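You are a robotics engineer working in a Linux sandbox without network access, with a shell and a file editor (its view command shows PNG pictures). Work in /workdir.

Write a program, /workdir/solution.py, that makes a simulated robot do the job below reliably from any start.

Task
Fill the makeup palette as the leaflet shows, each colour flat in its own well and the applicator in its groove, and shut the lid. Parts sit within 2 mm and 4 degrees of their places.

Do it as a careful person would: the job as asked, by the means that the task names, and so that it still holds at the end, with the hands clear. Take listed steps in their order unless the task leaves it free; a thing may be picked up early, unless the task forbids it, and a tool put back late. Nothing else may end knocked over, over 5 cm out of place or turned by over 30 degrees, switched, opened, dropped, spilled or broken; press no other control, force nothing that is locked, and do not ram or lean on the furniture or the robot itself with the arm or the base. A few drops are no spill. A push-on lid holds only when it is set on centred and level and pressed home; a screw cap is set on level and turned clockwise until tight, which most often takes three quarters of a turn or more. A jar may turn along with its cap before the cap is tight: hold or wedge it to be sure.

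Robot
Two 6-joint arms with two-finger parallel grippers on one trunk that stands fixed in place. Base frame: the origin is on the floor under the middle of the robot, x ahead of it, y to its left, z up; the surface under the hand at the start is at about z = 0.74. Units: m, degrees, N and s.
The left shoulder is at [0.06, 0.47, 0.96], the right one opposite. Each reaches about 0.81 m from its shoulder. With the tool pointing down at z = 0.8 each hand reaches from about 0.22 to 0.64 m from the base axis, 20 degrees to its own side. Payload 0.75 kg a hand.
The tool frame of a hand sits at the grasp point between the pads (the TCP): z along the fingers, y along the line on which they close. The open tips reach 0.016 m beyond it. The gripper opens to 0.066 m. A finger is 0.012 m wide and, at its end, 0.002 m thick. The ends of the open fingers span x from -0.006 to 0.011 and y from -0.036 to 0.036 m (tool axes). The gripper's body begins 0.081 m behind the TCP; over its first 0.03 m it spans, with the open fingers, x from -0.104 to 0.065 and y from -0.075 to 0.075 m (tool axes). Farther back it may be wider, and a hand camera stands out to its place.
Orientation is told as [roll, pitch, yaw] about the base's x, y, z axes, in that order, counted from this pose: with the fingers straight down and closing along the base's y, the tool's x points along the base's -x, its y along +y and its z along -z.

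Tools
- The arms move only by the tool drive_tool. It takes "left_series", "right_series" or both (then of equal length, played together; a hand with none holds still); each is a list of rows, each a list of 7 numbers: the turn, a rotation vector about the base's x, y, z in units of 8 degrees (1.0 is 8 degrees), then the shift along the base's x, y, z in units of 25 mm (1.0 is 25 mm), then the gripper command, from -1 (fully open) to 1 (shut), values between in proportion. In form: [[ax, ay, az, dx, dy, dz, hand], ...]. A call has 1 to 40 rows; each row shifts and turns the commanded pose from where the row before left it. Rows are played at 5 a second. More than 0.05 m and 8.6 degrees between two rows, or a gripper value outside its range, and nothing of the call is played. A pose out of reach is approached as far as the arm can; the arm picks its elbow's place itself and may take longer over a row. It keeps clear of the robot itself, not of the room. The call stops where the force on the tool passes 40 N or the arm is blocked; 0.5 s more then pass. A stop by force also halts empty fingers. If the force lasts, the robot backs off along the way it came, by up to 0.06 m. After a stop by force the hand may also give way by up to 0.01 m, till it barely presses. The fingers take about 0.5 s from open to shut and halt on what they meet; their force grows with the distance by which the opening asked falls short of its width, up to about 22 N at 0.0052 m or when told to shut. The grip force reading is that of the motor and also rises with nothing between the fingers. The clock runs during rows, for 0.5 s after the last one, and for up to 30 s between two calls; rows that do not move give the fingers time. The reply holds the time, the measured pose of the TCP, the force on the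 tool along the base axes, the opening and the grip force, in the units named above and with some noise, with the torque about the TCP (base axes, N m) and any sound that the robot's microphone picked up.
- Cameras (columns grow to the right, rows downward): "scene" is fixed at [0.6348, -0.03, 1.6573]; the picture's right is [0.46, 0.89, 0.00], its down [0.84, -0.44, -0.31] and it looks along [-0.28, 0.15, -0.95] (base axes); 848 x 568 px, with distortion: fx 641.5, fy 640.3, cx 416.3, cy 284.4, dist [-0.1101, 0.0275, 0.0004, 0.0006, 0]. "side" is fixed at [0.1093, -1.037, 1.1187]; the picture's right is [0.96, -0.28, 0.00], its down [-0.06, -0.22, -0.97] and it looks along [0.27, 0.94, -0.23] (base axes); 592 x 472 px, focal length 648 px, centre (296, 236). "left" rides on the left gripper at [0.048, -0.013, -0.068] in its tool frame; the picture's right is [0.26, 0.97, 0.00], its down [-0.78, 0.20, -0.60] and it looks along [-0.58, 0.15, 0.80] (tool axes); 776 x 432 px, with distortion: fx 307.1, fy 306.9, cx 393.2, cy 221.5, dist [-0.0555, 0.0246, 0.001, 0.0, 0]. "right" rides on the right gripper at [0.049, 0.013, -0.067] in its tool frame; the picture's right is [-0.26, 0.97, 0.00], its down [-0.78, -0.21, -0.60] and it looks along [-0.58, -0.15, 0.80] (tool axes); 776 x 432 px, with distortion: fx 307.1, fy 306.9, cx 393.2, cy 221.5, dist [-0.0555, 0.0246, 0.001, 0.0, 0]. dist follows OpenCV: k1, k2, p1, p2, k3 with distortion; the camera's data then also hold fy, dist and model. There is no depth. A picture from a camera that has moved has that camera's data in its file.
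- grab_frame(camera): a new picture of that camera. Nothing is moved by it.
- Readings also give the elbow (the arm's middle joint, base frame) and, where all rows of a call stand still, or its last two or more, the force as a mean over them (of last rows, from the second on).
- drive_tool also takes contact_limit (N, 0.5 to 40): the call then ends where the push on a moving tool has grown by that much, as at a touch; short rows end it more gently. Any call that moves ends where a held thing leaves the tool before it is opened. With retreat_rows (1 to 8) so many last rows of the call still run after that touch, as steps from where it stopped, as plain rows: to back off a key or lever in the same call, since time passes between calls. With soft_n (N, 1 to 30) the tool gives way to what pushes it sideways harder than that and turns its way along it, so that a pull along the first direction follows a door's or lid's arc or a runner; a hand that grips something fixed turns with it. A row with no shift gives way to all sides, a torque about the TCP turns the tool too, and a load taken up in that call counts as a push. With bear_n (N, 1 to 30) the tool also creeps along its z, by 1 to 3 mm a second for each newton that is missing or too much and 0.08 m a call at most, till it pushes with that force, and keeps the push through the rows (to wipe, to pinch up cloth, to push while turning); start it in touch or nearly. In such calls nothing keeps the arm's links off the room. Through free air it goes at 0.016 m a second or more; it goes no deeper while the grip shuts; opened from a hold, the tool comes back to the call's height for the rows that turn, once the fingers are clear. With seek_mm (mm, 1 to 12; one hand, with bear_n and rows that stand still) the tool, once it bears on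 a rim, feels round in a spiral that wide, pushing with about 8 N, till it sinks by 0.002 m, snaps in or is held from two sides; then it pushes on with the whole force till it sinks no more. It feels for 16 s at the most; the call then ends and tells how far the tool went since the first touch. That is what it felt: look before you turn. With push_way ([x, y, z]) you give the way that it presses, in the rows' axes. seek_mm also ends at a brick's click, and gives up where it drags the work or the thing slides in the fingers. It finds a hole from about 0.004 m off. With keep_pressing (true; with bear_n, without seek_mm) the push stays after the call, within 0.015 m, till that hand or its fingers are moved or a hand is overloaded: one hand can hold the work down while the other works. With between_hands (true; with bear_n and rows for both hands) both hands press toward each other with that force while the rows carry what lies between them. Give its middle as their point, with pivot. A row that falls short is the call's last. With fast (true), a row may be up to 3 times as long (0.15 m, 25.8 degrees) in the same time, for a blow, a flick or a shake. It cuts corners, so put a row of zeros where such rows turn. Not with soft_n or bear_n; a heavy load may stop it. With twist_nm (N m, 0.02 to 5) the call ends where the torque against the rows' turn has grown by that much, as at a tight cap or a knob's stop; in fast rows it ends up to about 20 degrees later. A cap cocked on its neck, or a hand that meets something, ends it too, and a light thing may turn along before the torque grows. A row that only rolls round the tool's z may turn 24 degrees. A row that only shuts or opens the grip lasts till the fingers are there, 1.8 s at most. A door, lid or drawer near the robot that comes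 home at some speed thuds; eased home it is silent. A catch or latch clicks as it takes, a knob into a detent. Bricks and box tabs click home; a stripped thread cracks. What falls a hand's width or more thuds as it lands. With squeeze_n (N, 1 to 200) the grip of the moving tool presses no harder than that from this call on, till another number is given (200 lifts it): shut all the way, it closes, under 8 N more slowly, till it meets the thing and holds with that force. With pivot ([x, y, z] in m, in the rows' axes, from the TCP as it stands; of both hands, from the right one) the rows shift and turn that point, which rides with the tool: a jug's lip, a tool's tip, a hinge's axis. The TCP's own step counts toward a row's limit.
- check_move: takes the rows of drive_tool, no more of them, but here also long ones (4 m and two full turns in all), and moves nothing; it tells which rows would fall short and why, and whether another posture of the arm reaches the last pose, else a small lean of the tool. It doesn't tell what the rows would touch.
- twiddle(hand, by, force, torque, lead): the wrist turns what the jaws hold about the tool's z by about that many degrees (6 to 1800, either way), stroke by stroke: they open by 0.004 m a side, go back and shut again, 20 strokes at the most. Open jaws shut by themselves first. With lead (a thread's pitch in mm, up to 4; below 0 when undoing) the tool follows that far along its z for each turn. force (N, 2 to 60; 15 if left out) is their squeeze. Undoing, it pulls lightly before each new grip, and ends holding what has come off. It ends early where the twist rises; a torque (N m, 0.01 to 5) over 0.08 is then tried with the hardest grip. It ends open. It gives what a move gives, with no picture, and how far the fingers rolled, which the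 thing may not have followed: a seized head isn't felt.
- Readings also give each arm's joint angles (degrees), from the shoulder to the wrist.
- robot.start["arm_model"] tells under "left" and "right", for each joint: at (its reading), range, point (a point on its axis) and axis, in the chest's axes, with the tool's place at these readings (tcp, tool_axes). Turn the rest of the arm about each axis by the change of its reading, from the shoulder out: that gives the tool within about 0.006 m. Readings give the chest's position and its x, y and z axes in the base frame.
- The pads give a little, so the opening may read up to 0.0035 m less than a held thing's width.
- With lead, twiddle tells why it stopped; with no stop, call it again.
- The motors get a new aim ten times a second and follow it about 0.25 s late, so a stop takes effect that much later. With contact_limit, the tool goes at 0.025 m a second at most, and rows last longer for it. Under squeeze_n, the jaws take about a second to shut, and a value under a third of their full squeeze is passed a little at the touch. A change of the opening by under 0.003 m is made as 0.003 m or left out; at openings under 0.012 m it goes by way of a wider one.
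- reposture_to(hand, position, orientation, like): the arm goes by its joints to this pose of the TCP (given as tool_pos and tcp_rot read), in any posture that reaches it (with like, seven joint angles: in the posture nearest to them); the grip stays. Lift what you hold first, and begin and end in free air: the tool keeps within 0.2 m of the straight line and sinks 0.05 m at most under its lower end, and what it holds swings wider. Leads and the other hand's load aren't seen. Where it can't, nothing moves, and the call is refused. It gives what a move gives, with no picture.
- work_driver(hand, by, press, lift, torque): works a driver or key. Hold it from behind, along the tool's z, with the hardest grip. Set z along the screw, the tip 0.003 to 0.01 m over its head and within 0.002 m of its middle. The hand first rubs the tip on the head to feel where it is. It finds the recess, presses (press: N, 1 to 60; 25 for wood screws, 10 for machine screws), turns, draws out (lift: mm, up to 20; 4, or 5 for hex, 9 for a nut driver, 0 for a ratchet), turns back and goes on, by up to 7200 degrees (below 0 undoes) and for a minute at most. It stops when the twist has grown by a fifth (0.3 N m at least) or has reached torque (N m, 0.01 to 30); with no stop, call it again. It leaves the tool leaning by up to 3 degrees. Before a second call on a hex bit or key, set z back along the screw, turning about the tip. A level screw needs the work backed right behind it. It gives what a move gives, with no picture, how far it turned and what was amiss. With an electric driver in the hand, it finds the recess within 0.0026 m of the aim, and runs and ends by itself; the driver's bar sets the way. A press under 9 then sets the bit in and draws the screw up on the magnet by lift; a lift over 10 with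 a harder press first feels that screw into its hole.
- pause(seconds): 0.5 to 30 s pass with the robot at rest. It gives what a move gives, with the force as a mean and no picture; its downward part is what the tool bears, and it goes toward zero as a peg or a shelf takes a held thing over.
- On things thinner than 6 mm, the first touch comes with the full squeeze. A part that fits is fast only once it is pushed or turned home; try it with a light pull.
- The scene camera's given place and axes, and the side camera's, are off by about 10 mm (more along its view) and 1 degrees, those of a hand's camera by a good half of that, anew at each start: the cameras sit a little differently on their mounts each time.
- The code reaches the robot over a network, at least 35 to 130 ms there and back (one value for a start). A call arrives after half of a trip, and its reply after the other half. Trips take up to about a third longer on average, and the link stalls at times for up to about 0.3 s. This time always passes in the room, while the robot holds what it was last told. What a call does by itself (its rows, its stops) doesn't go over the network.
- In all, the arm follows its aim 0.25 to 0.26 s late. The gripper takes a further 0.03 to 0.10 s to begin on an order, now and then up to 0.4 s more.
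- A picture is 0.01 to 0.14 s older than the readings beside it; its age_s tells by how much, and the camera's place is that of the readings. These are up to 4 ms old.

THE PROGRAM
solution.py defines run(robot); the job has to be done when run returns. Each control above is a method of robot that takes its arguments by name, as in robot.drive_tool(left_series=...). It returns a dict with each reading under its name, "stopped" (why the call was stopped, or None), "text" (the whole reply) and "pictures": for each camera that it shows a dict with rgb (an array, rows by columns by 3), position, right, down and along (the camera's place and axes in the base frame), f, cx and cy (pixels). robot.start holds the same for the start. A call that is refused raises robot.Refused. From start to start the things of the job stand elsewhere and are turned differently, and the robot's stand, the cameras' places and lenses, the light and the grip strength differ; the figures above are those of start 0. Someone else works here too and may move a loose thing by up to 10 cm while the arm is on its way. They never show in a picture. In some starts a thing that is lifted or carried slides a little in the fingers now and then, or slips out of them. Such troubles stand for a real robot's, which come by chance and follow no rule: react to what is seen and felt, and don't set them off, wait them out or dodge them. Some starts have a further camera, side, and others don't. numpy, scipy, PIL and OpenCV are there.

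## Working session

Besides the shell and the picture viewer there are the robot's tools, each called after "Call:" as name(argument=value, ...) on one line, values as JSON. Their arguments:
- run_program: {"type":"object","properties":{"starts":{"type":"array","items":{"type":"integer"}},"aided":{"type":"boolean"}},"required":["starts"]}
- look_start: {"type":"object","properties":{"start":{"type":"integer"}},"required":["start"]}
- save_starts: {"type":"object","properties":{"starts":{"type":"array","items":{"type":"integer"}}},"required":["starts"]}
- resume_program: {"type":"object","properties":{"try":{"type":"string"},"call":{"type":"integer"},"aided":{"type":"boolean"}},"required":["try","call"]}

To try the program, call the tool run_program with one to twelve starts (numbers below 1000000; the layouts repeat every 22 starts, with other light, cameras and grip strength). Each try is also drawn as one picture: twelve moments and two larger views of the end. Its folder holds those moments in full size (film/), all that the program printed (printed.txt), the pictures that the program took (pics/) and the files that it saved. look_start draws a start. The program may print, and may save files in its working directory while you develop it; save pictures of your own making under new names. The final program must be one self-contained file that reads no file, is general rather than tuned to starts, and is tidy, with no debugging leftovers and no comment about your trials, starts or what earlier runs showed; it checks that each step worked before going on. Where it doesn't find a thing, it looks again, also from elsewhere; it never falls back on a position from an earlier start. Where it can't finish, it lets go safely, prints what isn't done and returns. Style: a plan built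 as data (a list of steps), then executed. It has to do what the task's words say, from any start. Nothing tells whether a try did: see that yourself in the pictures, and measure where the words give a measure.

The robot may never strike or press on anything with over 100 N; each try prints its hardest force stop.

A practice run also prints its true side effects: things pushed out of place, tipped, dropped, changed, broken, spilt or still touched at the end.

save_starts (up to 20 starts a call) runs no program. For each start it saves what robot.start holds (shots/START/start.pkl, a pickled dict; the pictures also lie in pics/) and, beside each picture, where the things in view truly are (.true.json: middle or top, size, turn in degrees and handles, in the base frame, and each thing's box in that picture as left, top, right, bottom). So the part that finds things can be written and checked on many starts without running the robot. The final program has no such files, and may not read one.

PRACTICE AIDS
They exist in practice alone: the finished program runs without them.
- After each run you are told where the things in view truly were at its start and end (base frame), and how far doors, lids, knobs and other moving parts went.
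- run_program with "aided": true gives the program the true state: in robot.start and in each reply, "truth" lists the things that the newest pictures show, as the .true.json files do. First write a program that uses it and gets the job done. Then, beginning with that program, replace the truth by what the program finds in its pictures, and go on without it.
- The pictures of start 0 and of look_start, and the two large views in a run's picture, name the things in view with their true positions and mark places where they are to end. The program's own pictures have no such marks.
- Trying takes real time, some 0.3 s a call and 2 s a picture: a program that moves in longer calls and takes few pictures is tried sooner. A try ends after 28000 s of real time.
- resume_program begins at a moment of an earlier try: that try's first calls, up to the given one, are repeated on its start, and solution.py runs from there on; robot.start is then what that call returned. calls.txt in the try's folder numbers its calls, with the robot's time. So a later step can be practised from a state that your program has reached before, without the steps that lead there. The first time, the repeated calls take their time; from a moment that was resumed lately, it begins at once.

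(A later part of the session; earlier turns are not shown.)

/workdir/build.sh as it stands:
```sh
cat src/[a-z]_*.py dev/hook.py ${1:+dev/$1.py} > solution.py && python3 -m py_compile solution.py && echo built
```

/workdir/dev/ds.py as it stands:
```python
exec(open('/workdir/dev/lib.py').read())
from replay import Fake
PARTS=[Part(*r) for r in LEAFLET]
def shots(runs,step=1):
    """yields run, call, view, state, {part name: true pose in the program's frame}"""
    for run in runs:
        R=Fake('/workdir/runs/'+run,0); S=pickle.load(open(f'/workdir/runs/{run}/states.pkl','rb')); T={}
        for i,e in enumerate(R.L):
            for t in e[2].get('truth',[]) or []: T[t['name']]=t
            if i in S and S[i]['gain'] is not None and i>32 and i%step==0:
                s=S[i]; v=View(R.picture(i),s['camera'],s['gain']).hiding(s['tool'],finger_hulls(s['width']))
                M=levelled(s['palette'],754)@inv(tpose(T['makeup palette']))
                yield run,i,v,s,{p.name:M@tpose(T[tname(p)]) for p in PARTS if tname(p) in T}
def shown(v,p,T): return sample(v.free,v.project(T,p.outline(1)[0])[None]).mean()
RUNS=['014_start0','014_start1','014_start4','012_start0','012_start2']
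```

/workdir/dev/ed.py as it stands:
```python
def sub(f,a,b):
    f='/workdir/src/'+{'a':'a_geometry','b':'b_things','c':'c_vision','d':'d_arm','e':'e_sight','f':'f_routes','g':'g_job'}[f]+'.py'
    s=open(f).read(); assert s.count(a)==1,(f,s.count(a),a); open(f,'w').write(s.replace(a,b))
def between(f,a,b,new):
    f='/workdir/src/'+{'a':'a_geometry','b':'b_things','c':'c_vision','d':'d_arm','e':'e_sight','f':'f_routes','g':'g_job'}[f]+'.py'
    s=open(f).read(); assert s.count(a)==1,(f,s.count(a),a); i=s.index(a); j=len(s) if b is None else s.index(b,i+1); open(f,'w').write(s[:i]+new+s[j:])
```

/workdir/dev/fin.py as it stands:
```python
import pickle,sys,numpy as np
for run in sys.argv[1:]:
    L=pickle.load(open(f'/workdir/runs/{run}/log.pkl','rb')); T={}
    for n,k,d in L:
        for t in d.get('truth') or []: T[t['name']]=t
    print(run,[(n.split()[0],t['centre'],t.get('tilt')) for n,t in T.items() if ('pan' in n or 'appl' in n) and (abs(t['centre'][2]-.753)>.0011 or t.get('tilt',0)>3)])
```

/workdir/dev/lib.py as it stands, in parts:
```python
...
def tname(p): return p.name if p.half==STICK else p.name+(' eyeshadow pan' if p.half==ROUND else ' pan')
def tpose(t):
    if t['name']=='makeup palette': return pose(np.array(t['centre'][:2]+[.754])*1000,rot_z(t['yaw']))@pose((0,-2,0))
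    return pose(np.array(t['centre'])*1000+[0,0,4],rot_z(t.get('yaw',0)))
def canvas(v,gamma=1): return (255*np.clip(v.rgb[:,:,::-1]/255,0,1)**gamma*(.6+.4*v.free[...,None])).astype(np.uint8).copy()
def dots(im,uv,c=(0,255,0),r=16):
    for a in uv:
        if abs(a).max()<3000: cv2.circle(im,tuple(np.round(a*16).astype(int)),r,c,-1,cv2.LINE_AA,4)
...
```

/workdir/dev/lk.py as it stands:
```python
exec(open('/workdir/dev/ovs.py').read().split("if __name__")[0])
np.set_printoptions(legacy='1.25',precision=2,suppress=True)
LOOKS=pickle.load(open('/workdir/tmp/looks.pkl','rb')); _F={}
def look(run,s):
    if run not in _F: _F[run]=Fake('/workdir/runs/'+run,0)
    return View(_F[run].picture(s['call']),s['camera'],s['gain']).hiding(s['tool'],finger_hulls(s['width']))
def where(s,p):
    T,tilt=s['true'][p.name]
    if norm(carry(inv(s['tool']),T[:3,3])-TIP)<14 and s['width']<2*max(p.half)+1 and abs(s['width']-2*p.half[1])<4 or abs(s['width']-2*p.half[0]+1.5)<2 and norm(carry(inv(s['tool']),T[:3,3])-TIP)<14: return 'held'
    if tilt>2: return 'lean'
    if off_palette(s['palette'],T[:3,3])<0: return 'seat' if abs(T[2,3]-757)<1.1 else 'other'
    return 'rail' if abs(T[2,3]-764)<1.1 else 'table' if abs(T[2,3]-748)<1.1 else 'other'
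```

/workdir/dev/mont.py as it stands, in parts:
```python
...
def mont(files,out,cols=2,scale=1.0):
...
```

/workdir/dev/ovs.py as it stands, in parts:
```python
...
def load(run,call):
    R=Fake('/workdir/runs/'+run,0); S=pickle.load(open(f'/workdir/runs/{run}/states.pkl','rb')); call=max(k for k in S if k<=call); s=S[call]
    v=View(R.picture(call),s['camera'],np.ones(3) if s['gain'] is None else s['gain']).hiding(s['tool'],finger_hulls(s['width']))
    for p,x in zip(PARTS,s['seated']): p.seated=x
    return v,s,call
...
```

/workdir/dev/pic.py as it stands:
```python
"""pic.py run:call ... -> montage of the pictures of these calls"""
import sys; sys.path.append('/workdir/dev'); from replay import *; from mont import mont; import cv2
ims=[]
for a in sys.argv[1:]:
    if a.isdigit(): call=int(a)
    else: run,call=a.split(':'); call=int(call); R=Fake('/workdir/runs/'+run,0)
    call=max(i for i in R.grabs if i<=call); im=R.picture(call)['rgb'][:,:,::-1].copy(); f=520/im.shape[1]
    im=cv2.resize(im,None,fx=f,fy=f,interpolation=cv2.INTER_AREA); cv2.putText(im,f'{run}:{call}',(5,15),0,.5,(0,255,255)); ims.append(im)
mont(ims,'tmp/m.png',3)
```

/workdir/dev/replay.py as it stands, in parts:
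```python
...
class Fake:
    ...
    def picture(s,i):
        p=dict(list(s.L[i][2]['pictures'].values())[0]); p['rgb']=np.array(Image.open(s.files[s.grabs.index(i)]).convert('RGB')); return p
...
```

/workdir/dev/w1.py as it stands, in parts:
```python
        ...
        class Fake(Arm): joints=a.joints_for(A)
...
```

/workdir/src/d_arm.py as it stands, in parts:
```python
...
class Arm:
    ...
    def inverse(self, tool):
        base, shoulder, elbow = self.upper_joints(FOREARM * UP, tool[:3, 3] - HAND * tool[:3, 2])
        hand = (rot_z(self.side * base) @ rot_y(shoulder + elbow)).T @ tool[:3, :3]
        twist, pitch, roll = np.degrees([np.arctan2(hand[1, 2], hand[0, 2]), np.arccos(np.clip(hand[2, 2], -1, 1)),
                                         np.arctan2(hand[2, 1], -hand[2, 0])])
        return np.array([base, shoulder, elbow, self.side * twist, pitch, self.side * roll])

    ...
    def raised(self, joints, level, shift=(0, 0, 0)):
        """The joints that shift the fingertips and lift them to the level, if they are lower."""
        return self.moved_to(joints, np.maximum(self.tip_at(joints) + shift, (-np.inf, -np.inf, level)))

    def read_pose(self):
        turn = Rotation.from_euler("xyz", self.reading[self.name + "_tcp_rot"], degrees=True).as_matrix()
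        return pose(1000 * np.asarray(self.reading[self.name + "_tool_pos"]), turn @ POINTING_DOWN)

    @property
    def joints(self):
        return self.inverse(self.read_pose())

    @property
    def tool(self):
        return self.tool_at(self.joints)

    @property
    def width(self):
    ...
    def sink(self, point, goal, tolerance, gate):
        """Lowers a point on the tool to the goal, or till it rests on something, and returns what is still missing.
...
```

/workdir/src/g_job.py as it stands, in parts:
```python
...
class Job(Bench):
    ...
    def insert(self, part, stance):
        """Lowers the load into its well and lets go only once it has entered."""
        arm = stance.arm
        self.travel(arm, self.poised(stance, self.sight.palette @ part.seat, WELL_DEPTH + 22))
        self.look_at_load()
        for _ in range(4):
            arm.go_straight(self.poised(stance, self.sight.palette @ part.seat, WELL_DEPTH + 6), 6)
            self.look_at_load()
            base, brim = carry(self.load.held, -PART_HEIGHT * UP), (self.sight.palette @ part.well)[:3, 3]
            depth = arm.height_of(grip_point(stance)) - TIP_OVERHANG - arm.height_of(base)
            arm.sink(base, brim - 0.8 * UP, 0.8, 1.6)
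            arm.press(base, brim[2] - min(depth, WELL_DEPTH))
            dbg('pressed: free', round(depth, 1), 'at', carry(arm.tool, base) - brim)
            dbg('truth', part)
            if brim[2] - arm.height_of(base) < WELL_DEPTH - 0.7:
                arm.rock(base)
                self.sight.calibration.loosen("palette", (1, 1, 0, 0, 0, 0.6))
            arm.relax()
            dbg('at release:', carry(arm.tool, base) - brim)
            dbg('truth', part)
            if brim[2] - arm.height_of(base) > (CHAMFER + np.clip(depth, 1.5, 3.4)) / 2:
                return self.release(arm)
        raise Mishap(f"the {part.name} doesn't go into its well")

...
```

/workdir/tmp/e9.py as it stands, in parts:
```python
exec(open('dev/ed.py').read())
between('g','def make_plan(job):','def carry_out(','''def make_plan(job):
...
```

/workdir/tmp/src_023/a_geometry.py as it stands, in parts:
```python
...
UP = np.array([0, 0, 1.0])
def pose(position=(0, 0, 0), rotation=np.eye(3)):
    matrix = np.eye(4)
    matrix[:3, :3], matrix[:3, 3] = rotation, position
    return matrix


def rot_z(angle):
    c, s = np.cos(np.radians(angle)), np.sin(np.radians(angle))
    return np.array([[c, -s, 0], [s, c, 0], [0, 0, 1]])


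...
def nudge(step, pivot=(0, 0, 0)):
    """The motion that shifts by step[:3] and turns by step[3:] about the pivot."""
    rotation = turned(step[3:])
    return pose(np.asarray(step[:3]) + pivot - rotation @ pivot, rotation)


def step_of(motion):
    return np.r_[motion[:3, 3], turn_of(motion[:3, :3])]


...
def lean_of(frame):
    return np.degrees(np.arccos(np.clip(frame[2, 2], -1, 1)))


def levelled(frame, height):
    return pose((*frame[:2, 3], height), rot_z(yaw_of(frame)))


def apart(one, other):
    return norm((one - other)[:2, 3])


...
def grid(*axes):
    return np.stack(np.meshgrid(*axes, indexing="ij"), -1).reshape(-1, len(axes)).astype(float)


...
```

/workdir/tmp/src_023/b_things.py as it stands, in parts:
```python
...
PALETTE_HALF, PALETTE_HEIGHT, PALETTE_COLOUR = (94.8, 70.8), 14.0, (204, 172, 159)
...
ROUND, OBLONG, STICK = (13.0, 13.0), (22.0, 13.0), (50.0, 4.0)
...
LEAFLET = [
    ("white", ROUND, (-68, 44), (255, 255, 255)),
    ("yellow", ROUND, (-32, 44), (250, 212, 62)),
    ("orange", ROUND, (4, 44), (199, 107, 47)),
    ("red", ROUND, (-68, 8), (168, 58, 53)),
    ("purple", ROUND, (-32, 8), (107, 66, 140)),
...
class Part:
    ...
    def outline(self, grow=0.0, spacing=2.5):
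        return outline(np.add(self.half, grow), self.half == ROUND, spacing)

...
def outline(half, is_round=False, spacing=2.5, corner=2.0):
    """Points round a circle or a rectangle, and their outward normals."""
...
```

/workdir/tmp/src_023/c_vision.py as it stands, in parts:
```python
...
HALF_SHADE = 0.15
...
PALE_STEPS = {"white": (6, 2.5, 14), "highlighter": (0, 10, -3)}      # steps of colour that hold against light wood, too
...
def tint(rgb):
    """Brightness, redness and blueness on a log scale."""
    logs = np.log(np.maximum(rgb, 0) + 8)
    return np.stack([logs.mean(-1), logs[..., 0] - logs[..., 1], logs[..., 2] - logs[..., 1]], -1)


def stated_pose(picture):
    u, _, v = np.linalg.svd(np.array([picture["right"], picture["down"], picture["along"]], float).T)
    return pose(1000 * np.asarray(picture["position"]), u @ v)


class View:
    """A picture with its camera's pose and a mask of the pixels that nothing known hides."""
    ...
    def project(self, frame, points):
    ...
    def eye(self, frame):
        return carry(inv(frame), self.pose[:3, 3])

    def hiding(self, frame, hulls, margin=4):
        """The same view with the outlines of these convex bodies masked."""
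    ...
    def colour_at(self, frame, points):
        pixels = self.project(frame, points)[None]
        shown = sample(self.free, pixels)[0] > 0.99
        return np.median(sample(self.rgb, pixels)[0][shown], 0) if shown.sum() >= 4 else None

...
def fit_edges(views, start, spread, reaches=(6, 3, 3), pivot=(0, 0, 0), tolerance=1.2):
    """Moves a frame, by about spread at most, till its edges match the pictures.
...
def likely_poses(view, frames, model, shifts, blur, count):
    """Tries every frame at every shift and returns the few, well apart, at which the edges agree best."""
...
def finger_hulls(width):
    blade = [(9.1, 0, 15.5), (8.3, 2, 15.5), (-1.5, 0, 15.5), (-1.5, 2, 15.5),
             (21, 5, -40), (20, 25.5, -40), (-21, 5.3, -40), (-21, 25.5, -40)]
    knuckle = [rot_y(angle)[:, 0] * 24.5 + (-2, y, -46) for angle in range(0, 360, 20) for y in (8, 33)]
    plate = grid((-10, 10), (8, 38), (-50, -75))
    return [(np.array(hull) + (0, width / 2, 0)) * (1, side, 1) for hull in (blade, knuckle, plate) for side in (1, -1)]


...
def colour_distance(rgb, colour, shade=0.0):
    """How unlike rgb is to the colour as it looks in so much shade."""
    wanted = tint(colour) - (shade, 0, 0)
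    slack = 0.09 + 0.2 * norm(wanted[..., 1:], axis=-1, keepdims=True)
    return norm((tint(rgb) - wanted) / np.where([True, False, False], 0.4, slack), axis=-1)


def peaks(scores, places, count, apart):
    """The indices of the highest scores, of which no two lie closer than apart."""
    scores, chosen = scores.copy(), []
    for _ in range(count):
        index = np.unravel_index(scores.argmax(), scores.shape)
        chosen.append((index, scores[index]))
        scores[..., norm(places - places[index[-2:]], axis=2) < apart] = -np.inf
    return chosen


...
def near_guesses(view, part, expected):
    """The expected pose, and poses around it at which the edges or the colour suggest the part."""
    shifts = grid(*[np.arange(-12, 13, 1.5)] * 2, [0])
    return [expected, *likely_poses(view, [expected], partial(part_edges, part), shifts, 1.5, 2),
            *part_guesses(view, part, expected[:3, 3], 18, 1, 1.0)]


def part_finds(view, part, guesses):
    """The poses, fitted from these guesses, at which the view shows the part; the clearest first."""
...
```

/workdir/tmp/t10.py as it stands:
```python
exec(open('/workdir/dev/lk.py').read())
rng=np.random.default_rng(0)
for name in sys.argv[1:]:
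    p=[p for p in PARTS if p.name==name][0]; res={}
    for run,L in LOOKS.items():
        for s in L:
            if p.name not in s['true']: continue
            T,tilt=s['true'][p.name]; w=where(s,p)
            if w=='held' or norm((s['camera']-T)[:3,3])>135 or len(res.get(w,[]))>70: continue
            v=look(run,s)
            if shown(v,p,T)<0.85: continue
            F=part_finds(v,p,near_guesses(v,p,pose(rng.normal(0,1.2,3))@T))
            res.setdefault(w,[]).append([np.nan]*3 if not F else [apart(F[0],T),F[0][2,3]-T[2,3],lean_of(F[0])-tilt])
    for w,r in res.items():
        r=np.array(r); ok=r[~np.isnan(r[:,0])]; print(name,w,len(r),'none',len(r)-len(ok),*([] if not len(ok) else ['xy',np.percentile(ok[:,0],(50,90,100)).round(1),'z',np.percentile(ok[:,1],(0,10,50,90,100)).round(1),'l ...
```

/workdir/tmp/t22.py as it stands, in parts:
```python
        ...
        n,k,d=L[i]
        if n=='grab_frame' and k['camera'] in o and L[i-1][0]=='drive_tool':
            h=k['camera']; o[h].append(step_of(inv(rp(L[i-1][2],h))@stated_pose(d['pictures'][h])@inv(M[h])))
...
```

```bash
cd /workdir; cat > tmp/t25.py <<'EOF'
exec(open('/workdir/dev/lib.py').read())
np.set_printoptions(suppress=True,precision=2,linewidth=200,legacy='1.25')
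D=pickle.load(open('tmp/cols.pkl','rb')); P=[Part(*r) for r in LEAFLET]
for k,p in enumerate(P):
    t=np.array([tint(d[4])-tint(p.colour) for d in D if d[2]==k]); 
    if len(t)<10: continue
    print(f'{p.name:12}',len(t),'bright',np.percentile(t[:,0],(0,2,50,98,100)),*[f'| {lo}: {t[m,1:].mean(0)} {t[m,1:].std(0)}' for lo,hi in((-2,-.4),(-.4,-.15),(-.15,1)) for m in [(t[:,0]>lo)&(t[:,0]<=hi)] if m.sum()>2])
def evalm(dist):
    out=[]
    for k,p in enumerate(P):
        R=[q for q in P if q.half==p.half and q is not p]
        own=np.array([dist(d[4],p.colour) for d in D if d[2]==k]); riv=np.array([min([9]+[dist(d[4],q.colour) for q in R]) for d in D if d[2]==k])
        out.append(f'{p.name[:4]} own {np.percentile(own,99):.1f}/{own.max():.1f} m {np.percentile(riv-own,2):.1f}/{(riv-own).min():.1f}')
    print('; '.join(out))
evalm(lambda s,c:colour_distance(s,c,HALF_SHADE))
def d2(s,c,lo=-.1,hi=.7,sl=.3,way=np.array([-1,.08,-.14])):
    w=tint(c); diff=tint(s)-w; sh=np.clip(-diff[0],lo,hi); diff=diff-sh*way
    slack=0.09+0.2*norm(w[1:]); return norm(diff/(sl,slack,slack))
evalm(d2)
evalm(lambda s,c:d2(s,c,0,.45,.4))
evalm(lambda s,c:d2(s,c,0,.35,.4))
EOF
python3 tmp/t25.py
```

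```text
white        250 bright [-0.52 -0.46 -0.23  0.06  0.13] | -2: [ 0.01 -0.08] [0.01 0.  ] | -0.4: [ 0.   -0.06] [0.01 0.02] | -0.15: [-0.01 -0.03] [0.01 0.03]
yellow       306 bright [-0.87 -0.57 -0.21  0.04  0.12] | -2: [ 0.02 -0.12] [0.01 0.05] | -0.4: [ 0.01 -0.08] [0.01 0.03] | -0.15: [-0.02  0.04] [0.03 0.13]
orange       335 bright [-0.68 -0.41  0.06  0.34  0.44] | -2: [ 0.02 -0.08] [0.01 0.05] | -0.4: [ 0.02 -0.04] [0.01 0.03] | -0.15: [-0.03  0.01] [0.04 0.04]
red          259 bright [-0.62 -0.45 -0.12  0.14  0.3 ] | -2: [ 0.08 -0.03] [0.02 0.01] | -0.4: [ 0.08 -0.01] [0.02 0.01] | -0.15: [0.07 0.01] [0.02 0.01]
purple       354 bright [-0.67 -0.59  0.01  0.29  0.38] | -2: [-0.   -0.01] [0.01 0.02] | -0.4: [-0.  0.] [0.01 0.02] | -0.15: [-0.    0.02] [0.01 0.02]
blue         336 bright [-0.55 -0.42  0.07  0.29  0.39] | -2: [0.03 0.01] [0.03 0.01] | -0.4: [0.02 0.02] [0.02 0.02] | -0.15: [0.02 0.04] [0.02 0.02]
green        217 bright [-0.86 -0.74 -0.11  0.12  0.19] | -2: [ 0.01 -0.04] [0.02 0.02] | -0.4: [ 0.01 -0.01] [0.02 0.01] | -0.15: [ 0.01 -0.  ] [0.02 0.01]
brown        255 bright [-0.8  -0.59  0.14  0.46  0.52] | -2: [-0.   -0.07] [0.02 0.03] | -0.4: [-0.   -0.03] [0.02 0.03] | -0.15: [-0.01  0.01] [0.01 0.02]
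black        290 bright [-0.65 -0.52 -0.01  0.31  0.4 ] | -2: [ 0.01 -0.05] [0.01 0.01] | -0.4: [ 0.01 -0.02] [0.02 0.02] | -0.15: [ 0.01 -0.  ] [0.01 0.01]
highlighter  113 bright [-0.82 -0.7  -0.12  0.11  0.3 ] | -2: [ 0.06 -0.13] [0.02 0.02] | -0.4: [ 0.02 -0.07] [0.02 0.02] | -0.15: [ 0.   -0.05] [0.04 0.04]
blusher      129 bright [-0.92 -0.89 -0.17 -0.    0.03] | -2: [0.21 0.01] [0.02 0.02] | -0.4: [0.15 0.03] [0.06 0.02] | -0.15: [0.1  0.03] [0.1  0.02]
bronzer      96 bright [-0.75 -0.69 -0.02  0.29  0.3 ] | -2: [-0.01 -0.02] [0.02 0.03] | -0.4: [-0.  0.] [0.02 0.02] | -0.15: [-0.01  0.02] [0.01 0.01]
applicator   93 bright [-0.31 -0.25  0.14  0.51  0.62] | -0.4: [ 0.02 -0.  ] [0.02 0.02] | -0.15: [0.02 0.02] [0.01 0.02]
whit own 1.2/1.3 m 1.9/1.7; yell own 1.7/2.0 m 1.0/0.8; oran own 1.4/1.5 m 0.5/0.4; red own 1.0/1.2 m 2.2/1.9; purp own 1.2/1.3 m 2.2/2.0; blue own 1.3/1.4 m 2.4/2.3; gree own 1.6/1.8 m 2.4/2.4; brow own 1.6/1.8 m 0.6/0.5; blac own 1.4/1.4 m 1.1/0.8; high own 2.0/2.1 m -0.2/-0.5; blus own 2.3/2.4 m 0.9/0.7; bron own 1.4/1.5 m 2.2/2.1; appl own 1.7/1.9 m 7.3/7.1
whit own 0.8/0.9 m 2.8/2.6; yell own 1.0/1.1 m 1.1/0.8; oran own 0.9/1.1 m 0.9/0.7; red own 0.4/0.7 m 2.6/2.2; purp own 0.8/0.9 m 2.9/2.8; blue own 0.8/1.0 m 2.7/2.5; gree own 0.4/0.6 m 3.0/2.8; brow own 1.3/1.4 m 0.9/0.7; blac own 0.9/1.0 m 1.3/0.9; high own 1.0/1.3 m 1.1/0.9; blus own 1.3/1.4 m 2.0/1.9; bron own 0.7/0.7 m 2.1/2.0; appl own 1.5/1.8 m 7.6/7.2
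whit own 0.8/0.9 m 2.3/2.1; yell own 1.1/1.3 m 1.1/0.8; oran own 1.0/1.1 m 0.9/0.7; red own 0.5/0.8 m 2.5/2.2; purp own 0.8/1.0 m 2.8/2.7; blue own 0.9/1.0 m 2.7/2.5; gree own 0.9/1.0 m 2.9/2.8; brow own 1.2/1.3 m 1.0/0.8; blac own 0.9/1.0 m 1.3/0.9; high own 1.2/1.3 m 0.6/0.5; blus own 1.6/1.7 m 1.7/1.5; bron own 0.8/0.8 m 2.0/1.9; appl own 1.4/1.6 m 7.7/7.4
whit own 0.8/0.9 m 2.2/2.0; yell own 1.2/1.5 m 1.1/0.8; oran own 1.0/1.1 m 0.9/0.7; red own 0.5/0.8 m 2.5/2.2; purp own 0.8/1.0 m 2.8/2.6; blue own 0.9/1.0 m 2.7/2.5; gree own 1.1/1.3 m 2.8/2.7; brow own 1.2/1.3 m 1.0/0.8; blac own 0.9/1.0 m 1.4/1.0; high own 1.3/1.5 m 0.4/0.2; blus own 1.8/1.9 m 1.5/1.3; bron own 0.9/1.0 m 2.2/2.0; appl own 1.4/1.6 m 7.7/7.4
```

```bash
cd /workdir; python3 dev/fin.py 023_start19 023_start10 023_start11; cat > tmp/t26.py <<'EOF'
exec(open('/workdir/dev/ds.py').read())
for run in ('023_start19','023_start10','023_start11'):
    L=pickle.load(open(f'runs/{run}/log.pkl','rb')); S=pickle.load(open(f'runs/{run}/states.pkl','rb')); T={}; best={}
    for i,(n,k,d) in enumerate(L):
        for t in d.get('truth') or []:
            T[t['name']]=t
            if t.get('tilt',0)>60 and 'pan' in t['name'] and i in S:
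                best.setdefault((t['name'],round(t['tilt']/30)*30),[]).append((round(norm(S[i]['camera'][:3,3]-1000*np.array(t['centre']))),i,t['centre'],t['tilt']))
    for k,v in best.items(): print(run,k,len(v),sorted(v)[:3])
EOF
python3 tmp/t26.py
```

```text
023_start19 [('yellow', [0.511, 0.161, 0.744], 180), ('red', [0.502, 0.338, 0.761], 90), ('applicator', [0.544, -0.086, 0.755], 78)]
023_start10 [('orange', [0.496, 0.058, 0.744], 180), ('highlighter', [0.4, -0.075, 0.756], 8), ('applicator', [0.46, 0.022, 0.753], 90)]
023_start11 [('purple', [0.533, 0.11, 0.744], 180), ('blue', [0.492, 0.066, 0.762], 90), ('green', [0.458, 0.211, 0.761], 90)]
023_start19 ('yellow eyeshadow pan', 180) 291 [(122, 971, [0.511, 0.161, 0.744], 180), (124, 1395, [0.511, 0.161, 0.744], 180), (125, 1076, [0.511, 0.161, 0.744], 180)]
023_start19 ('red eyeshadow pan', 90) 232 [(111, 935, [0.502, 0.338, 0.761], 90), (124, 1049, [0.502, 0.338, 0.761], 90), (135, 933, [0.502, 0.338, 0.761], 90)]
023_start10 ('orange eyeshadow pan', 180) 223 [(107, 1266, [0.495, 0.058, 0.744], 180), (109, 1237, [0.479, 0.063, 0.744], 180), (113, 1094, [0.479, 0.063, 0.744], 180)]
023_start11 ('green eyeshadow pan', 90) 294 [(108, 1439, [0.459, 0.21, 0.761], 90), (114, 1375, [0.457, 0.211, 0.761], 90), (115, 991, [0.464, 0.21, 0.761], 90)]
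023_start11 ('purple eyeshadow pan', 180) 286 [(126, 1439, [0.533, 0.11, 0.744], 180), (131, 1017, [0.533, 0.11, 0.744], 180), (131, 1162, [0.533, 0.11, 0.744], 180)]
023_start11 ('blue eyeshadow pan', 90) 237 [(96, 1309, [0.491, 0.066, 0.762], 90), (102, 1162, [0.491, 0.066, 0.762], 90), (103, 1017, [0.491, 0.066, 0.762], 90)]
```

```bash
cd /workdir; python3 dev/pic.py 023_start19:971 935 1395 023_start10:1266 023_start11:1439 1309 1017 991 1162
```

```text
(no output)
```

View /workdir/tmp/m.png

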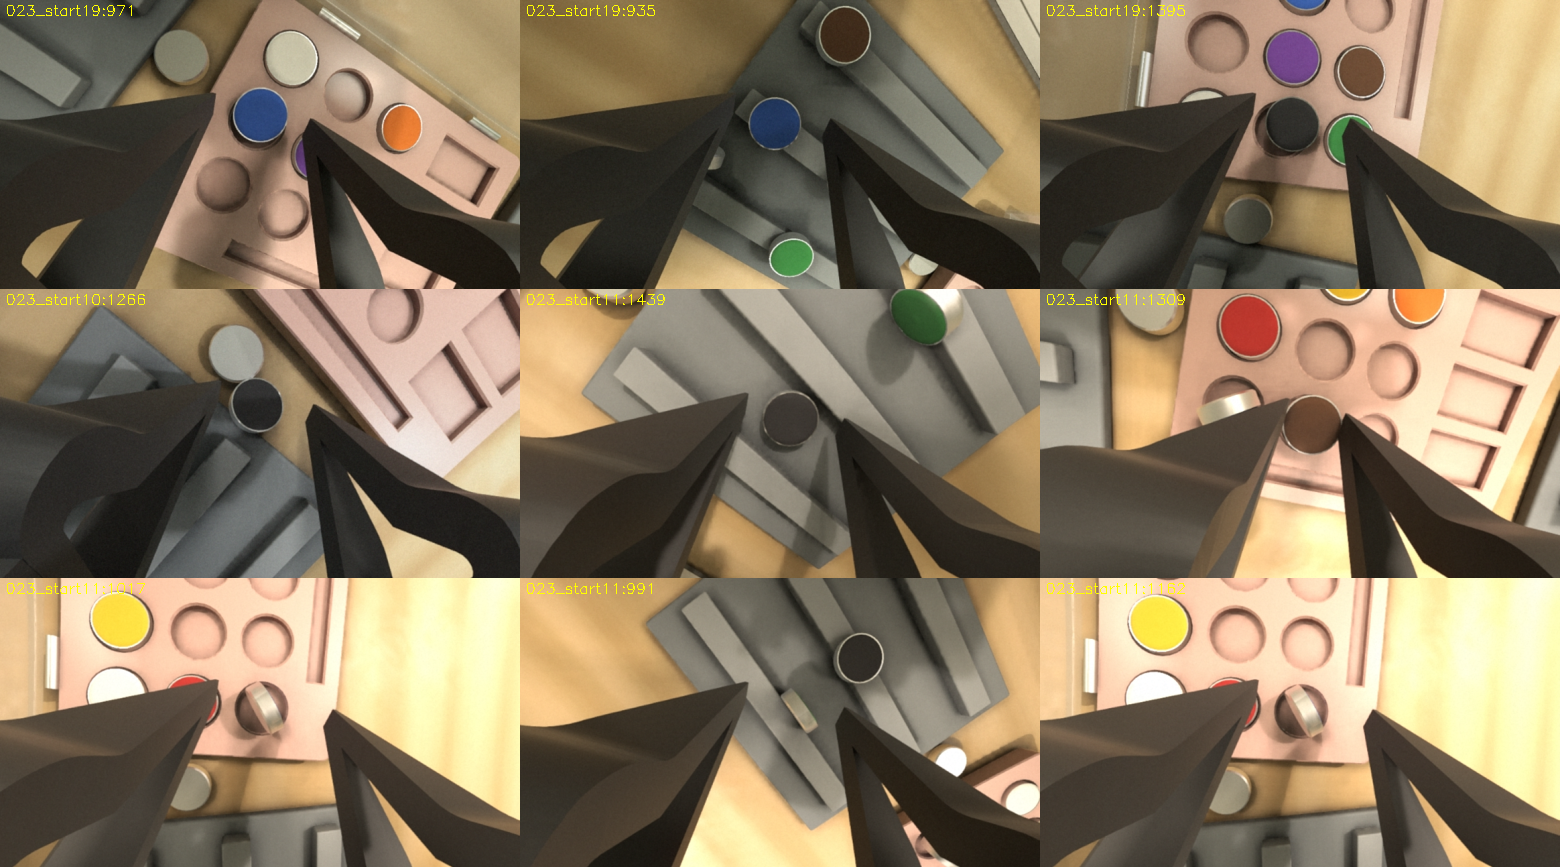

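```bash
cd /workdir; ls runs | cut -c1-3 | uniq -c | tr '\n' ' '; cat > tmp/t27.py <<'EOF'
import pickle,glob,re,numpy as np,os
for run in sorted(glob.glob('runs/01[2-9]*')+glob.glob('runs/02[0-24]*')):
    if not os.path.exists(run+'/debug.txt'): continue
    L=pickle.load(open(run+'/log.pkl','rb')); D=open(run+'/debug.txt').read()
    ev=re.findall(r'\[(\d+)\] MISHAP Mishap\(.(?:the \w+ arm was stopped: stopped in row \d+ \(\w+ hand\): the held thing left|the (\w+) is not squarely)',D)
    for c,_ in ev:
        c=int(c); name=re.findall(r'\[(\d+)\] grasp (\w+)',D); name=[n for i,n in name if int(i)<=c][-1]
        after=[t for n,k,d in L[c+1:c+30] for t in d.get('truth') or [] if t['name'].startswith(name) and 'board' not in t['name']]
        print(run[5:],c,name,_ and 'grip',after and (after[0]['centre'],after[0].get('tilt')))
    bad={t['name'] for n,k,d in L for t in d.get('truth') or [] if 'pan' in t['name'] and t.get('tilt',0)>60}
    if bad: print('   ',run[5:],'TILTED',bad)
EOF
python3 tmp/t27.py
```

```text
      1 003       1 004       1 005       1 006       3 007       1 008       1 009       1 010       1 011       2 012       2 013       4 014       4 015       4 016       1 017       1 018       1 019       1 020       1 021      12 022       3 023      12 024 022_start14 556 blusher  ([0.491, -0.11, 0.757], 34)
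022_start17 644 black  ([0.322, -0.097, 0.744], 0)
022_start18 472 blusher  ([0.402, -0.26, 0.748], 11)
022_start18 494 blusher grip ([0.403, -0.252, 0.744], 0)
022_start19 510 highlighter  ([0.538, -0.065, 0.756], 10)
022_start19 532 highlighter grip ([0.536, -0.077, 0.75], 19)
024_start31 263 blue  ([0.525, 0.107, 0.76], 0)
024_start35 181 red  ([0.481, 0.129, 0.752], 0)
024_start35 587 black  ([0.511, 0.158, 0.76], 0)
024_start41 556 brown  ([0.372, 0.062, 0.744], 0)
```

```bash
cd /workdir; grep -n "HALF_SHADE\|colour_distance\|stated_mount" src/*; cat > tmp/t28.py <<'EOF'
exec(open('/workdir/dev/ds.py').read())
np.set_printoptions(suppress=True,precision=2,linewidth=200,legacy='1.25')
out=[]
for run,name in (('023_start19','yellow'),('023_start10','orange'),('023_start11','purple')):
    R=Fake('/workdir/runs/'+run,0); S=pickle.load(open(f'runs/{run}/states.pkl','rb')); T={}; c=[]
    for i,(n,k,d) in enumerate(R.L):
        for t in d.get('truth') or []: T[t['name']]=t
        t=T.get(name+' eyeshadow pan')
        if i in S and t and t.get('tilt',0)>170 and any(x is t for x in d.get('truth') or []) and len(c)<70:
            s=S[i]; M=levelled(s['palette'],754)@inv(tpose(T['makeup palette'])); P=M@pose(1000*np.array(t['centre'])+(0,0,4))
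            if norm((s['camera']-P)[:3,3])>330: continue
            v=View(R.picture(i),s['camera'],s['gain']).hiding(s['tool'],finger_hulls(s['width']))
            if shown(v,PARTS[0],P)<.9: continue
            seen=v.colour_at(P,grid(*[np.linspace(-6,6,7)]*2,[0])); c.append(tint(seen)); out.append((run,i,s,P))
    c=np.array(c); print(run,len(c),np.percentile(c,(0,10,50,90,100),axis=0).T)
pickle.dump(out,open('tmp/backs.pkl','wb'))
EOF
python3 tmp/t28.py
```

```text
src/c_vision.py:9:HALF_SHADE = 0.15
src/c_vision.py:236:def colour_distance(rgb, colour, shade=0.0):
src/c_vision.py:257:    stands_out = np.clip(colour_distance(rgb, ground) / 0.6 - 0.3, 0, 1) * free
src/c_vision.py:260:        return np.float32(np.exp(-0.25 * colour_distance(rgb, colour) ** 2) * stands_out)
src/c_vision.py:288:    own, *others = colour_distance(seen, np.array([part.colour, *rivals, *unlike]), HALF_SHADE)
src/d_arm.py:28:        self.stated_mount = inv(self.read_pose()) @ stated_pose(robot.start["pictures"][name])
src/d_arm.py:29:        self.mount = self.stated_mount
src/e_sight.py:62:    views = {View(shot.picture, arm.stated_mount): partial(finger_edges, shot.width) for shot in shots}
src/e_sight.py:67:    return inv(best.pose) @ arm.stated_mount if best.support > 0.6 else None
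src/e_sight.py:81:        return Shot(arm, picture, arm.inverse(stated_pose(picture) @ inv(arm.stated_mount)), arm.width)
src/g_job.py:109:        calibrated = [arm for arm in self.arms if arm.mount is not arm.stated_mount]
023_start19 70 [[ 4.36  4.75  4.95  5.13  5.69]
 [-0.05 -0.04 -0.    0.01  0.02]
 [-0.12 -0.11 -0.1  -0.08  0.07]]
023_start10 53 [[ 4.76  4.91  5.1   5.22  5.58]
 [-0.04 -0.03 -0.02 -0.01  0.  ]
 [-0.08 -0.07 -0.06 -0.05  0.02]]
023_start11 70 [[ 4.9   4.95  5.14  5.38  5.38]
 [-0.04 -0.04 -0.02  0.01  0.02]
 [-0.09 -0.08 -0.07  0.09  0.09]]
```

```bash
cd /workdir; cat > tmp/e.py <<'EOF'
exec(open('dev/ed.py').read())
sub('c','HALF_SHADE = 0.15\n','SHADE = np.array([-0.55, 0.045, -0.075])       # what a hand\'s shadow adds to a tint\n')
between('c','def colour_distance','def peaks','''def colour_distance(rgb, colour, may_be_shaded=False):
    wanted = tint(colour)
    change, slack = tint(rgb) - wanted, 0.09 + 0.2 * norm(wanted[..., 1:], axis=-1, keepdims=True)
    if may_be_shaded:
        change = change - SHADE * np.clip(change[..., :1] / SHADE[0], 0, 1)
    return norm(change / np.where([True, False, False], 0.4, slack), axis=-1)


''')
sub('c','''np.array([part.colour, *rivals, *unlike]), HALF_SHADE)
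    return own < min([2.8, *others])''','''np.array([part.colour, *rivals, *unlike]), may_be_shaded=True)
    return own < min([2.3, *others])''')
sub('d','''        self.mount = self.stated_mount
''','''        self.mount, self.mismatches = self.stated_mount, []
''')
sub('d','''    @property
    def joints(self):''','''    def joints_in(self, picture):
        """The joints at the moment of a picture. On average, the camera's stated place has to agree with the readings."""
        tool = stated_pose(picture) @ inv(self.stated_mount)
        self.mismatches.append(step_of(inv(tool) @ self.read_pose()))
        return self.inverse(tool @ nudge(np.median(self.mismatches, 0)))

    @property
    def joints(self):''')
sub('e','arm.inverse(stated_pose(picture) @ inv(arm.stated_mount))','arm.joints_in(picture)')
sub('g','''            arm.sink(base, brim - 0.8 * UP, 0.8, 1.6)
''','''            arm.sink(base, brim - rot_z(stance.heading) @ (0.3, 0, 0.8), 0.8, 1.6)      # the tips creep ahead as they press
''')
EOF
python3 tmp/e.py; sh build.sh; python3 tmp/t10.py highlighter white black brown yellow 2>&1 | cut -c1-170
```

```text
built
highlighter rail 40 none 0 xy [1.1 1.9 4.5] z [-1.1 -0.4  0.3  0.8  1.1] lean [0. 0. 0. 0.]
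highlighter seat 55 none 0 xy [0.9 2.3 4.6] z [-0.7 -0.4  0.4  1.2  2. ] lean [0. 0. 0. 5.]
highlighter table 14 none 0 xy [1.8 3.4 3.7] z [-0.9 -0.8 -0.6  0.2  0.2] lean [0. 0. 0. 0.]
highlighter lean 13 none 0 xy [0.6 1.  1.5] z [-1.3 -0.9 -0.3  0.6  1.6] lean [-10.  -1.   0.   4.]
white rail 57 none 0 xy [1.2 2.8 5.2] z [-3.4 -2.3 -0.7  0.6  1.1] lean [0. 0. 0. 0.]
white seat 71 none 0 xy [0.6 1.6 3.1] z [-2.1 -1.2  0.2  1.3  1.9] lean [0. 0. 0. 6.]
white table 9 none 0 xy [1.1 1.8 2. ] z [-2.  -1.3  0.5  0.5  0.6] lean [0. 0. 1. 7.]
black rail 71 none 0 xy [1.1 2.5 5. ] z [-1.9 -1.2 -0.3  0.3  0.9] lean [0. 0. 0. 0.]
black lean 17 none 0 xy [1.  1.7 2.2] z [-3.3 -2.2 -1.2  5.  13.8] lean [-9. -7.  1.  6.]
black table 12 none 0 xy [1.5 2.1 2.1] z [0.1 0.1 0.3 0.8 1. ] lean [0. 0. 0. 0.]
black seat 71 none 1 xy [ 0.7  1.7 10.1] z [-1.6 -0.9 -0.3  0.9 16.6] lean [0. 0. 2. 8.]
brown rail 71 none 0 xy [1.4 2.8 3.5] z [-1.6 -1.2 -0.2  0.4  1.2] lean [0. 0. 0. 2.]
brown seat 71 none 0 xy [0.6 1.1 6.8] z [-2.2 -1.3 -0.5  0.5 16.1] lean [0. 0. 0. 6.]
brown lean 21 none 1 xy [0.7 1.4 1.9] z [-3.9 -2.8 -1.1  0.6  1.1] lean [-13.  -7.   1.   1.]
brown table 9 none 0 xy [1.7 2.6 2.7] z [-1.1 -1.  -0.3  0.4  0.6] lean [0. 0. 0. 0.]
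yellow rail 71 none 0 xy [0.9 2.3 2.8] z [-1.  -0.4  0.6  1.1  1.9] lean [0. 0. 0. 0.]
yellow seat 71 none 0 xy [0.6 1.2 2.4] z [-1.3 -0.6  0.2  0.6  1.4] lean [0. 0. 0. 0.]
yellow lean 22 none 0 xy [0.9 1.2 1.7] z [-3.9 -2.4 -0.4  0.4  0.9] lean [-12.  -8.  -1.   1.]
yellow table 8 none 0 xy [0.5 1.1 1.2] z [-0.8 -0.7 -0.3  0.1  0.1] lean [0. 0. 0. 0.]
```

```bash
cd /workdir; cat > tmp/t29.py <<'EOF'
exec(open('/workdir/dev/ds.py').read())
ims=[]
for run,name in (('023_start19','yellow'),('023_start19','red'),('023_start10','orange'),('023_start11','purple'),('023_start11','blue'),('023_start11','green')):
    R=Fake('/workdir/runs/'+run,0); T={}; prev=None
    for i,(n,k,d) in enumerate(R.L):
        for t in d.get('truth') or []: T[t['name']]=t
        t=T.get(name+' eyeshadow pan')
        if n=='grab_frame' and k['camera']=='scene':
            if t and t.get('tilt',0)>80:
                pic=R.picture(i); v=View(pic,stated_pose(pic)); px=v.project(np.eye(4),1000*np.array([t['centre']]))[0].astype(int)
                for j in (prev,i):
                    im=R.picture(j)['rgb'][px[1]-45:px[1]+45,px[0]-45:px[0]+45,::-1]; im=cv2.resize(im,None,fx=3,fy=3,interpolation=cv2.INTER_CUBIC); cv2.putText(im,f'{name} {j}',(5,15),0,.5,(0,255,255)); ims.append(im)
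                break
            prev=i
mont(ims,'tmp/m.png',6)
EOF
python3 tmp/t29.py
```

```text
(no output)
```

View /workdir/tmp/m.png

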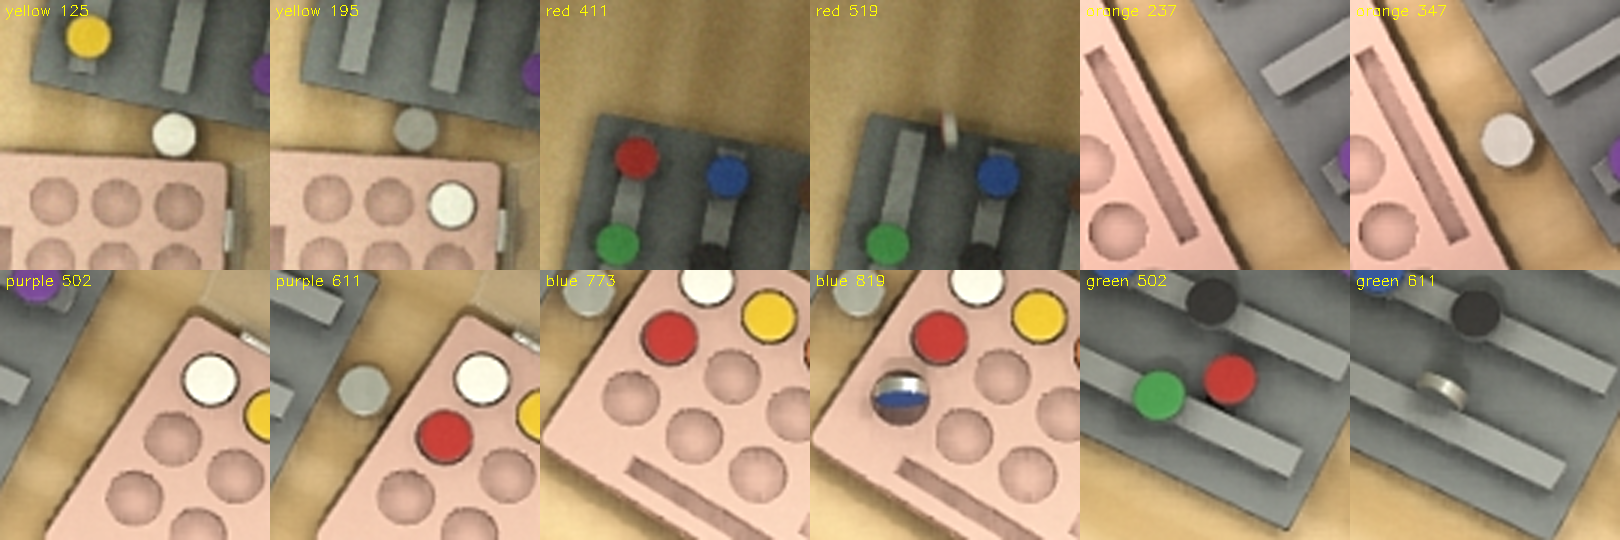

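```bash
cd /workdir; cat dev/replay.py dev/lib.py; cat > tmp/t30.py <<'EOF'
"""collects registered scene views with truth"""
exec(open('/workdir/dev/ds.py').read())
out=[]
for run in sorted(os.path.basename(r) for r in glob.glob('runs/02[234]_*')):
    R=Fake('/workdir/runs/'+run,0); T={}; last=None; n0=0
    for i,(n,k,d) in enumerate(R.L):
        for t in d.get('truth') or []: T[t['name']]=t
        if n=='grab_frame' and k['camera']=='scene' and i>30:
            key=[t['centre'] for m,t in T.items() if 'pan' in m]
            if key==last or (n0>=3 and not run.startswith('023')): continue
            last=key; n0+=1; pic=R.picture(i); v=View(pic,stated_pose(pic)); W=tpose(T['makeup palette'])
            parts=[Part(*r) for r in LEAFLET]
            for p in parts:
                t=T.get(tname(p))
                if t and abs(t['centre'][2]-.753)<.0011 and t.get('tilt',0)<3 and apart(tpose(t),W@p.seat)<3: p.seated=p.seat
            f=fit_edges({v:partial(palette_edges,parts)},likely_poses(v,[W],partial(palette_edges,parts),grid(*[np.arange(-40,41,3)]*2,[0]),1.5,1)[0],(10,10,15,1,1,5),(6,4,3,2))
            if f.support<.7: print('no fit',run,i); continue
            c=v.colour_at(f.pose,grid(np.arange(-86,30,36),(-46,-10,26,62),[0])); c=(c[0] if c[0]<245 else max(c[0],1.24*c[1]),c[1],c[2])
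            out.append(dict(run=run,call=i,camera=W@inv(f.pose)@v.pose,gain=np.divide(PALETTE_COLOUR,c),palette=W,T=dict(T),seated=[p.seated for p in parts]))
pickle.dump(out,open('tmp/scenes.pkl','wb')); print(len(out))
EOF
python3 tmp/t30.py
```

```text
"""replay(run, upto): re-runs a try's own solution.py against its logged replies; returns its globals (JOB) when call `upto` has been answered."""
import pickle,glob,os,re,numpy as np
from PIL import Image
class Stop(BaseException): pass
class Fake:
    class Refused(Exception): pass
    def __init__(s,run,upto):
        s.L=pickle.load(open(run+'/log.pkl','rb')); s.i=0; s.upto=upto; s.run=run
        s.files=[f for f in sorted(glob.glob(run+'/pics/*.png'),key=lambda f:int(os.path.basename(f).split('_')[0])) if not os.path.basename(f).startswith('000_')]
        s.grabs=[i for i,e in enumerate(s.L) if e[0]=='grab_frame']
        s.start=s.L[0][2]
        for c,p in s.start['pictures'].items(): p['rgb']=np.array(Image.open(f'{run}/pics/000_{c}.png').convert('RGB'))
    def picture(s,i):
        p=dict(list(s.L[i][2]['pictures'].values())[0]); p['rgb']=np.array(Image.open(s.files[s.grabs.index(i)]).convert('RGB')); return p
    def __getattr__(s,n):
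        def g(**k):
            if s.i>=s.upto or s.i+1>=len(s.L): raise Stop
            s.i+=1; m,_,d=s.L[s.i]; assert m==n,(s.i,m,n)
            d=dict(d); d.setdefault('text','')
            if n=='grab_frame': d['pictures']={k['camera']:s.picture(s.i)}
            return d
        return g
def replay(run,upto=10**9,verbose=0):
    src=open(run+'/solution.py').read(); src=src[:src.index('import pickle as _pickle')]
    G={'__name__':'sol'}; exec(compile(src,'sol','exec'),G)
    G['dbg']=lambda *a,level=1: print(f'[{R.i}]',*a) if level<=verbose else None
    import traceback,types; G['_tb']=traceback; G['ROBOT']=types.SimpleNamespace(truth={}); G['print']=lambda *a:None
    init=G['Job'].__init__
    def keep(self,r): init(self,r); G['JOB']=self
    G['Job'].__init__=keep
    R=Fake(run,upto); G['R']=R
    try: G['run'](R)
    except Stop: pass
    except Exception as e: print('raised',repr(e))
    return G
import sys,pickle,json,glob,time,os
sys.path.append('/workdir/dev'); from mont import mont
for f in sorted(glob.glob('/workdir/src/*.py')): exec(compile(open(f).read(),f,'exec'))
np.set_printoptions(suppress=True,precision=2,linewidth=180)
def toolpose(rep,h): return pose(np.array(rep[h+'_tool_pos'])*1000,Rotation.from_euler('xyz',rep[h+'_tcp_rot'],degrees=True).as_matrix()@np.diag([-1.,1,-1]))
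def data(starts=(0,12,21)):
    for s in starts:
        L=pickle.load(open(f'/workdir/runs/007_start{s}/log.pkl','rb'))
        for i,e in enumerate(L):
            if e.get('pictures'):
                j=i
                while 'left_tool_pos' not in L[j]: j-=1
                c=list(e['pictures'])[0]
                yield s,i,c,e['tag'],e['pictures'][c],L[j],{t['name']:t for t in e['truth']}
def tname(p): return p.name if p.half==STICK else p.name+(' eyeshadow pan' if p.half==ROUND else ' pan')
def tpose(t):
    if t['name']=='makeup palette': return pose(np.array(t['centre'][:2]+[.754])*1000,rot_z(t['yaw']))@pose((0,-2,0))
    return pose(np.array(t['centre'])*1000+[0,0,4],rot_z(t.get('yaw',0)))
def canvas(v,gamma=1): return (255*np.clip(v.rgb[:,:,::-1]/255,0,1)**gamma*(.6+.4*v.free[...,None])).astype(np.uint8).copy()
def dots(im,uv,c=(0,255,0),r=16):
    for a in uv:
        if abs(a).max()<3000: cv2.circle(im,tuple(np.round(a*16).astype(int)),r,c,-1,cv2.LINE_AA,4)
def dbg(*a,level=1):
    if level<=VERBOSE: print(*a)
VERBOSE=0
126
```

```bash
cd /workdir; cat > tmp/t31.py <<'EOF'
exec(open('/workdir/dev/ds.py').read())
np.set_printoptions(suppress=True,precision=2,linewidth=200,legacy='1.25')
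B=pickle.load(open('tmp/backs.pkl','rb')); F={}
def pic(run,i):
    if run not in F: F[run]=Fake('/workdir/runs/'+run,0)
    return F[run].picture(i)
V=[(run,View(pic(run,i),s['camera'],s['gain']).hiding(s['tool'],finger_hulls(s['width'])),P) for run,i,s,P in B[::2]]
V=[x for x in V if norm((x[1].pose-x[2])[:3,3])<200]; print(len(V))
for step in ((-.5,.2,.85),(-.7,0,.7),(0,.2,1),(6,2.5,14),(-.6,.5,.6),(-.3,0,.95)):
    PALE_STEPS['back']=step; back=Part('back',ROUND,(0,0),(160,157,148)); r=[]
    for run,v,P in V:
        f=part_finds(v,back,near_guesses(v,back,P))
        r.append([np.nan]*3 if not f else [apart(f[0],P),f[0][2,3]-P[2,3],lean_of(f[0])])
    r=np.array(r); ok=r[~np.isnan(r[:,0])]; print(step,'none',len(r)-len(ok),*[np.percentile(ok[:,k],(0,10,50,90,100)).round(1) for k in range(3)] if len(ok) else '')
EOF
python3 tmp/t31.py
```

```text
38
(-0.5, 0.2, 0.85) none 5 [0.3 1.4 4.4 6.8 7.2] [-0.   2.6  6.3  7.1  7.4] [0.  0.  0.1 0.1 8.3]
(-0.7, 0, 0.7) none 17 [1.9 3.5 5.1 6.5 6.7] [3.6 4.8 6.2 6.9 7.1] [0.  0.  0.1 0.1 3.5]
(0, 0.2, 1) none 5 [0.2 1.5 4.4 6.7 7. ] [0.2 3.4 6.2 7.2 7.4] [ 0.   0.   0.1  2.6 24.7]
(6, 2.5, 14) none 5 [0.2 1.4 4.4 6.6 7.2] [0.  1.2 6.3 7.  7.4] [ 0.   0.   0.1  0.1 10.3]
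(-0.6, 0.5, 0.6) none 5 [0.2 1.4 4.3 6.8 7. ] [0.1 1.9 6.2 7.1 7.4] [0.  0.  0.1 0.1 7.8]
(-0.3, 0, 0.95) none 5 [0.2 1.  4.4 6.8 7.1] [0.  3.3 6.2 7.1 7.4] [0.  0.  0.1 0.1 8.5]
```

```bash
cd /workdir; cat >> tmp/t31.py <<'EOF'
ims=[]
for run,v,P in V[::2][:18]:
    px=v.project(P,np.zeros((1,3)))[0].astype(int); im=cv2.copyMakeBorder(canvas(v),70,70,70,70,0)[px[1]:px[1]+140,px[0]:px[0]+140]; im=cv2.resize(im,None,fx=1.8,fy=1.8,interpolation=cv2.INTER_CUBIC)
    dots(im,(v.project(P,back.outline(0,4)[0])-px+70)*1.8,r=10); ims.append(im)
mont(ims,'tmp/m.png',6)
EOF
python3 tmp/t31.py >/dev/null
```

```text
(no output)
```

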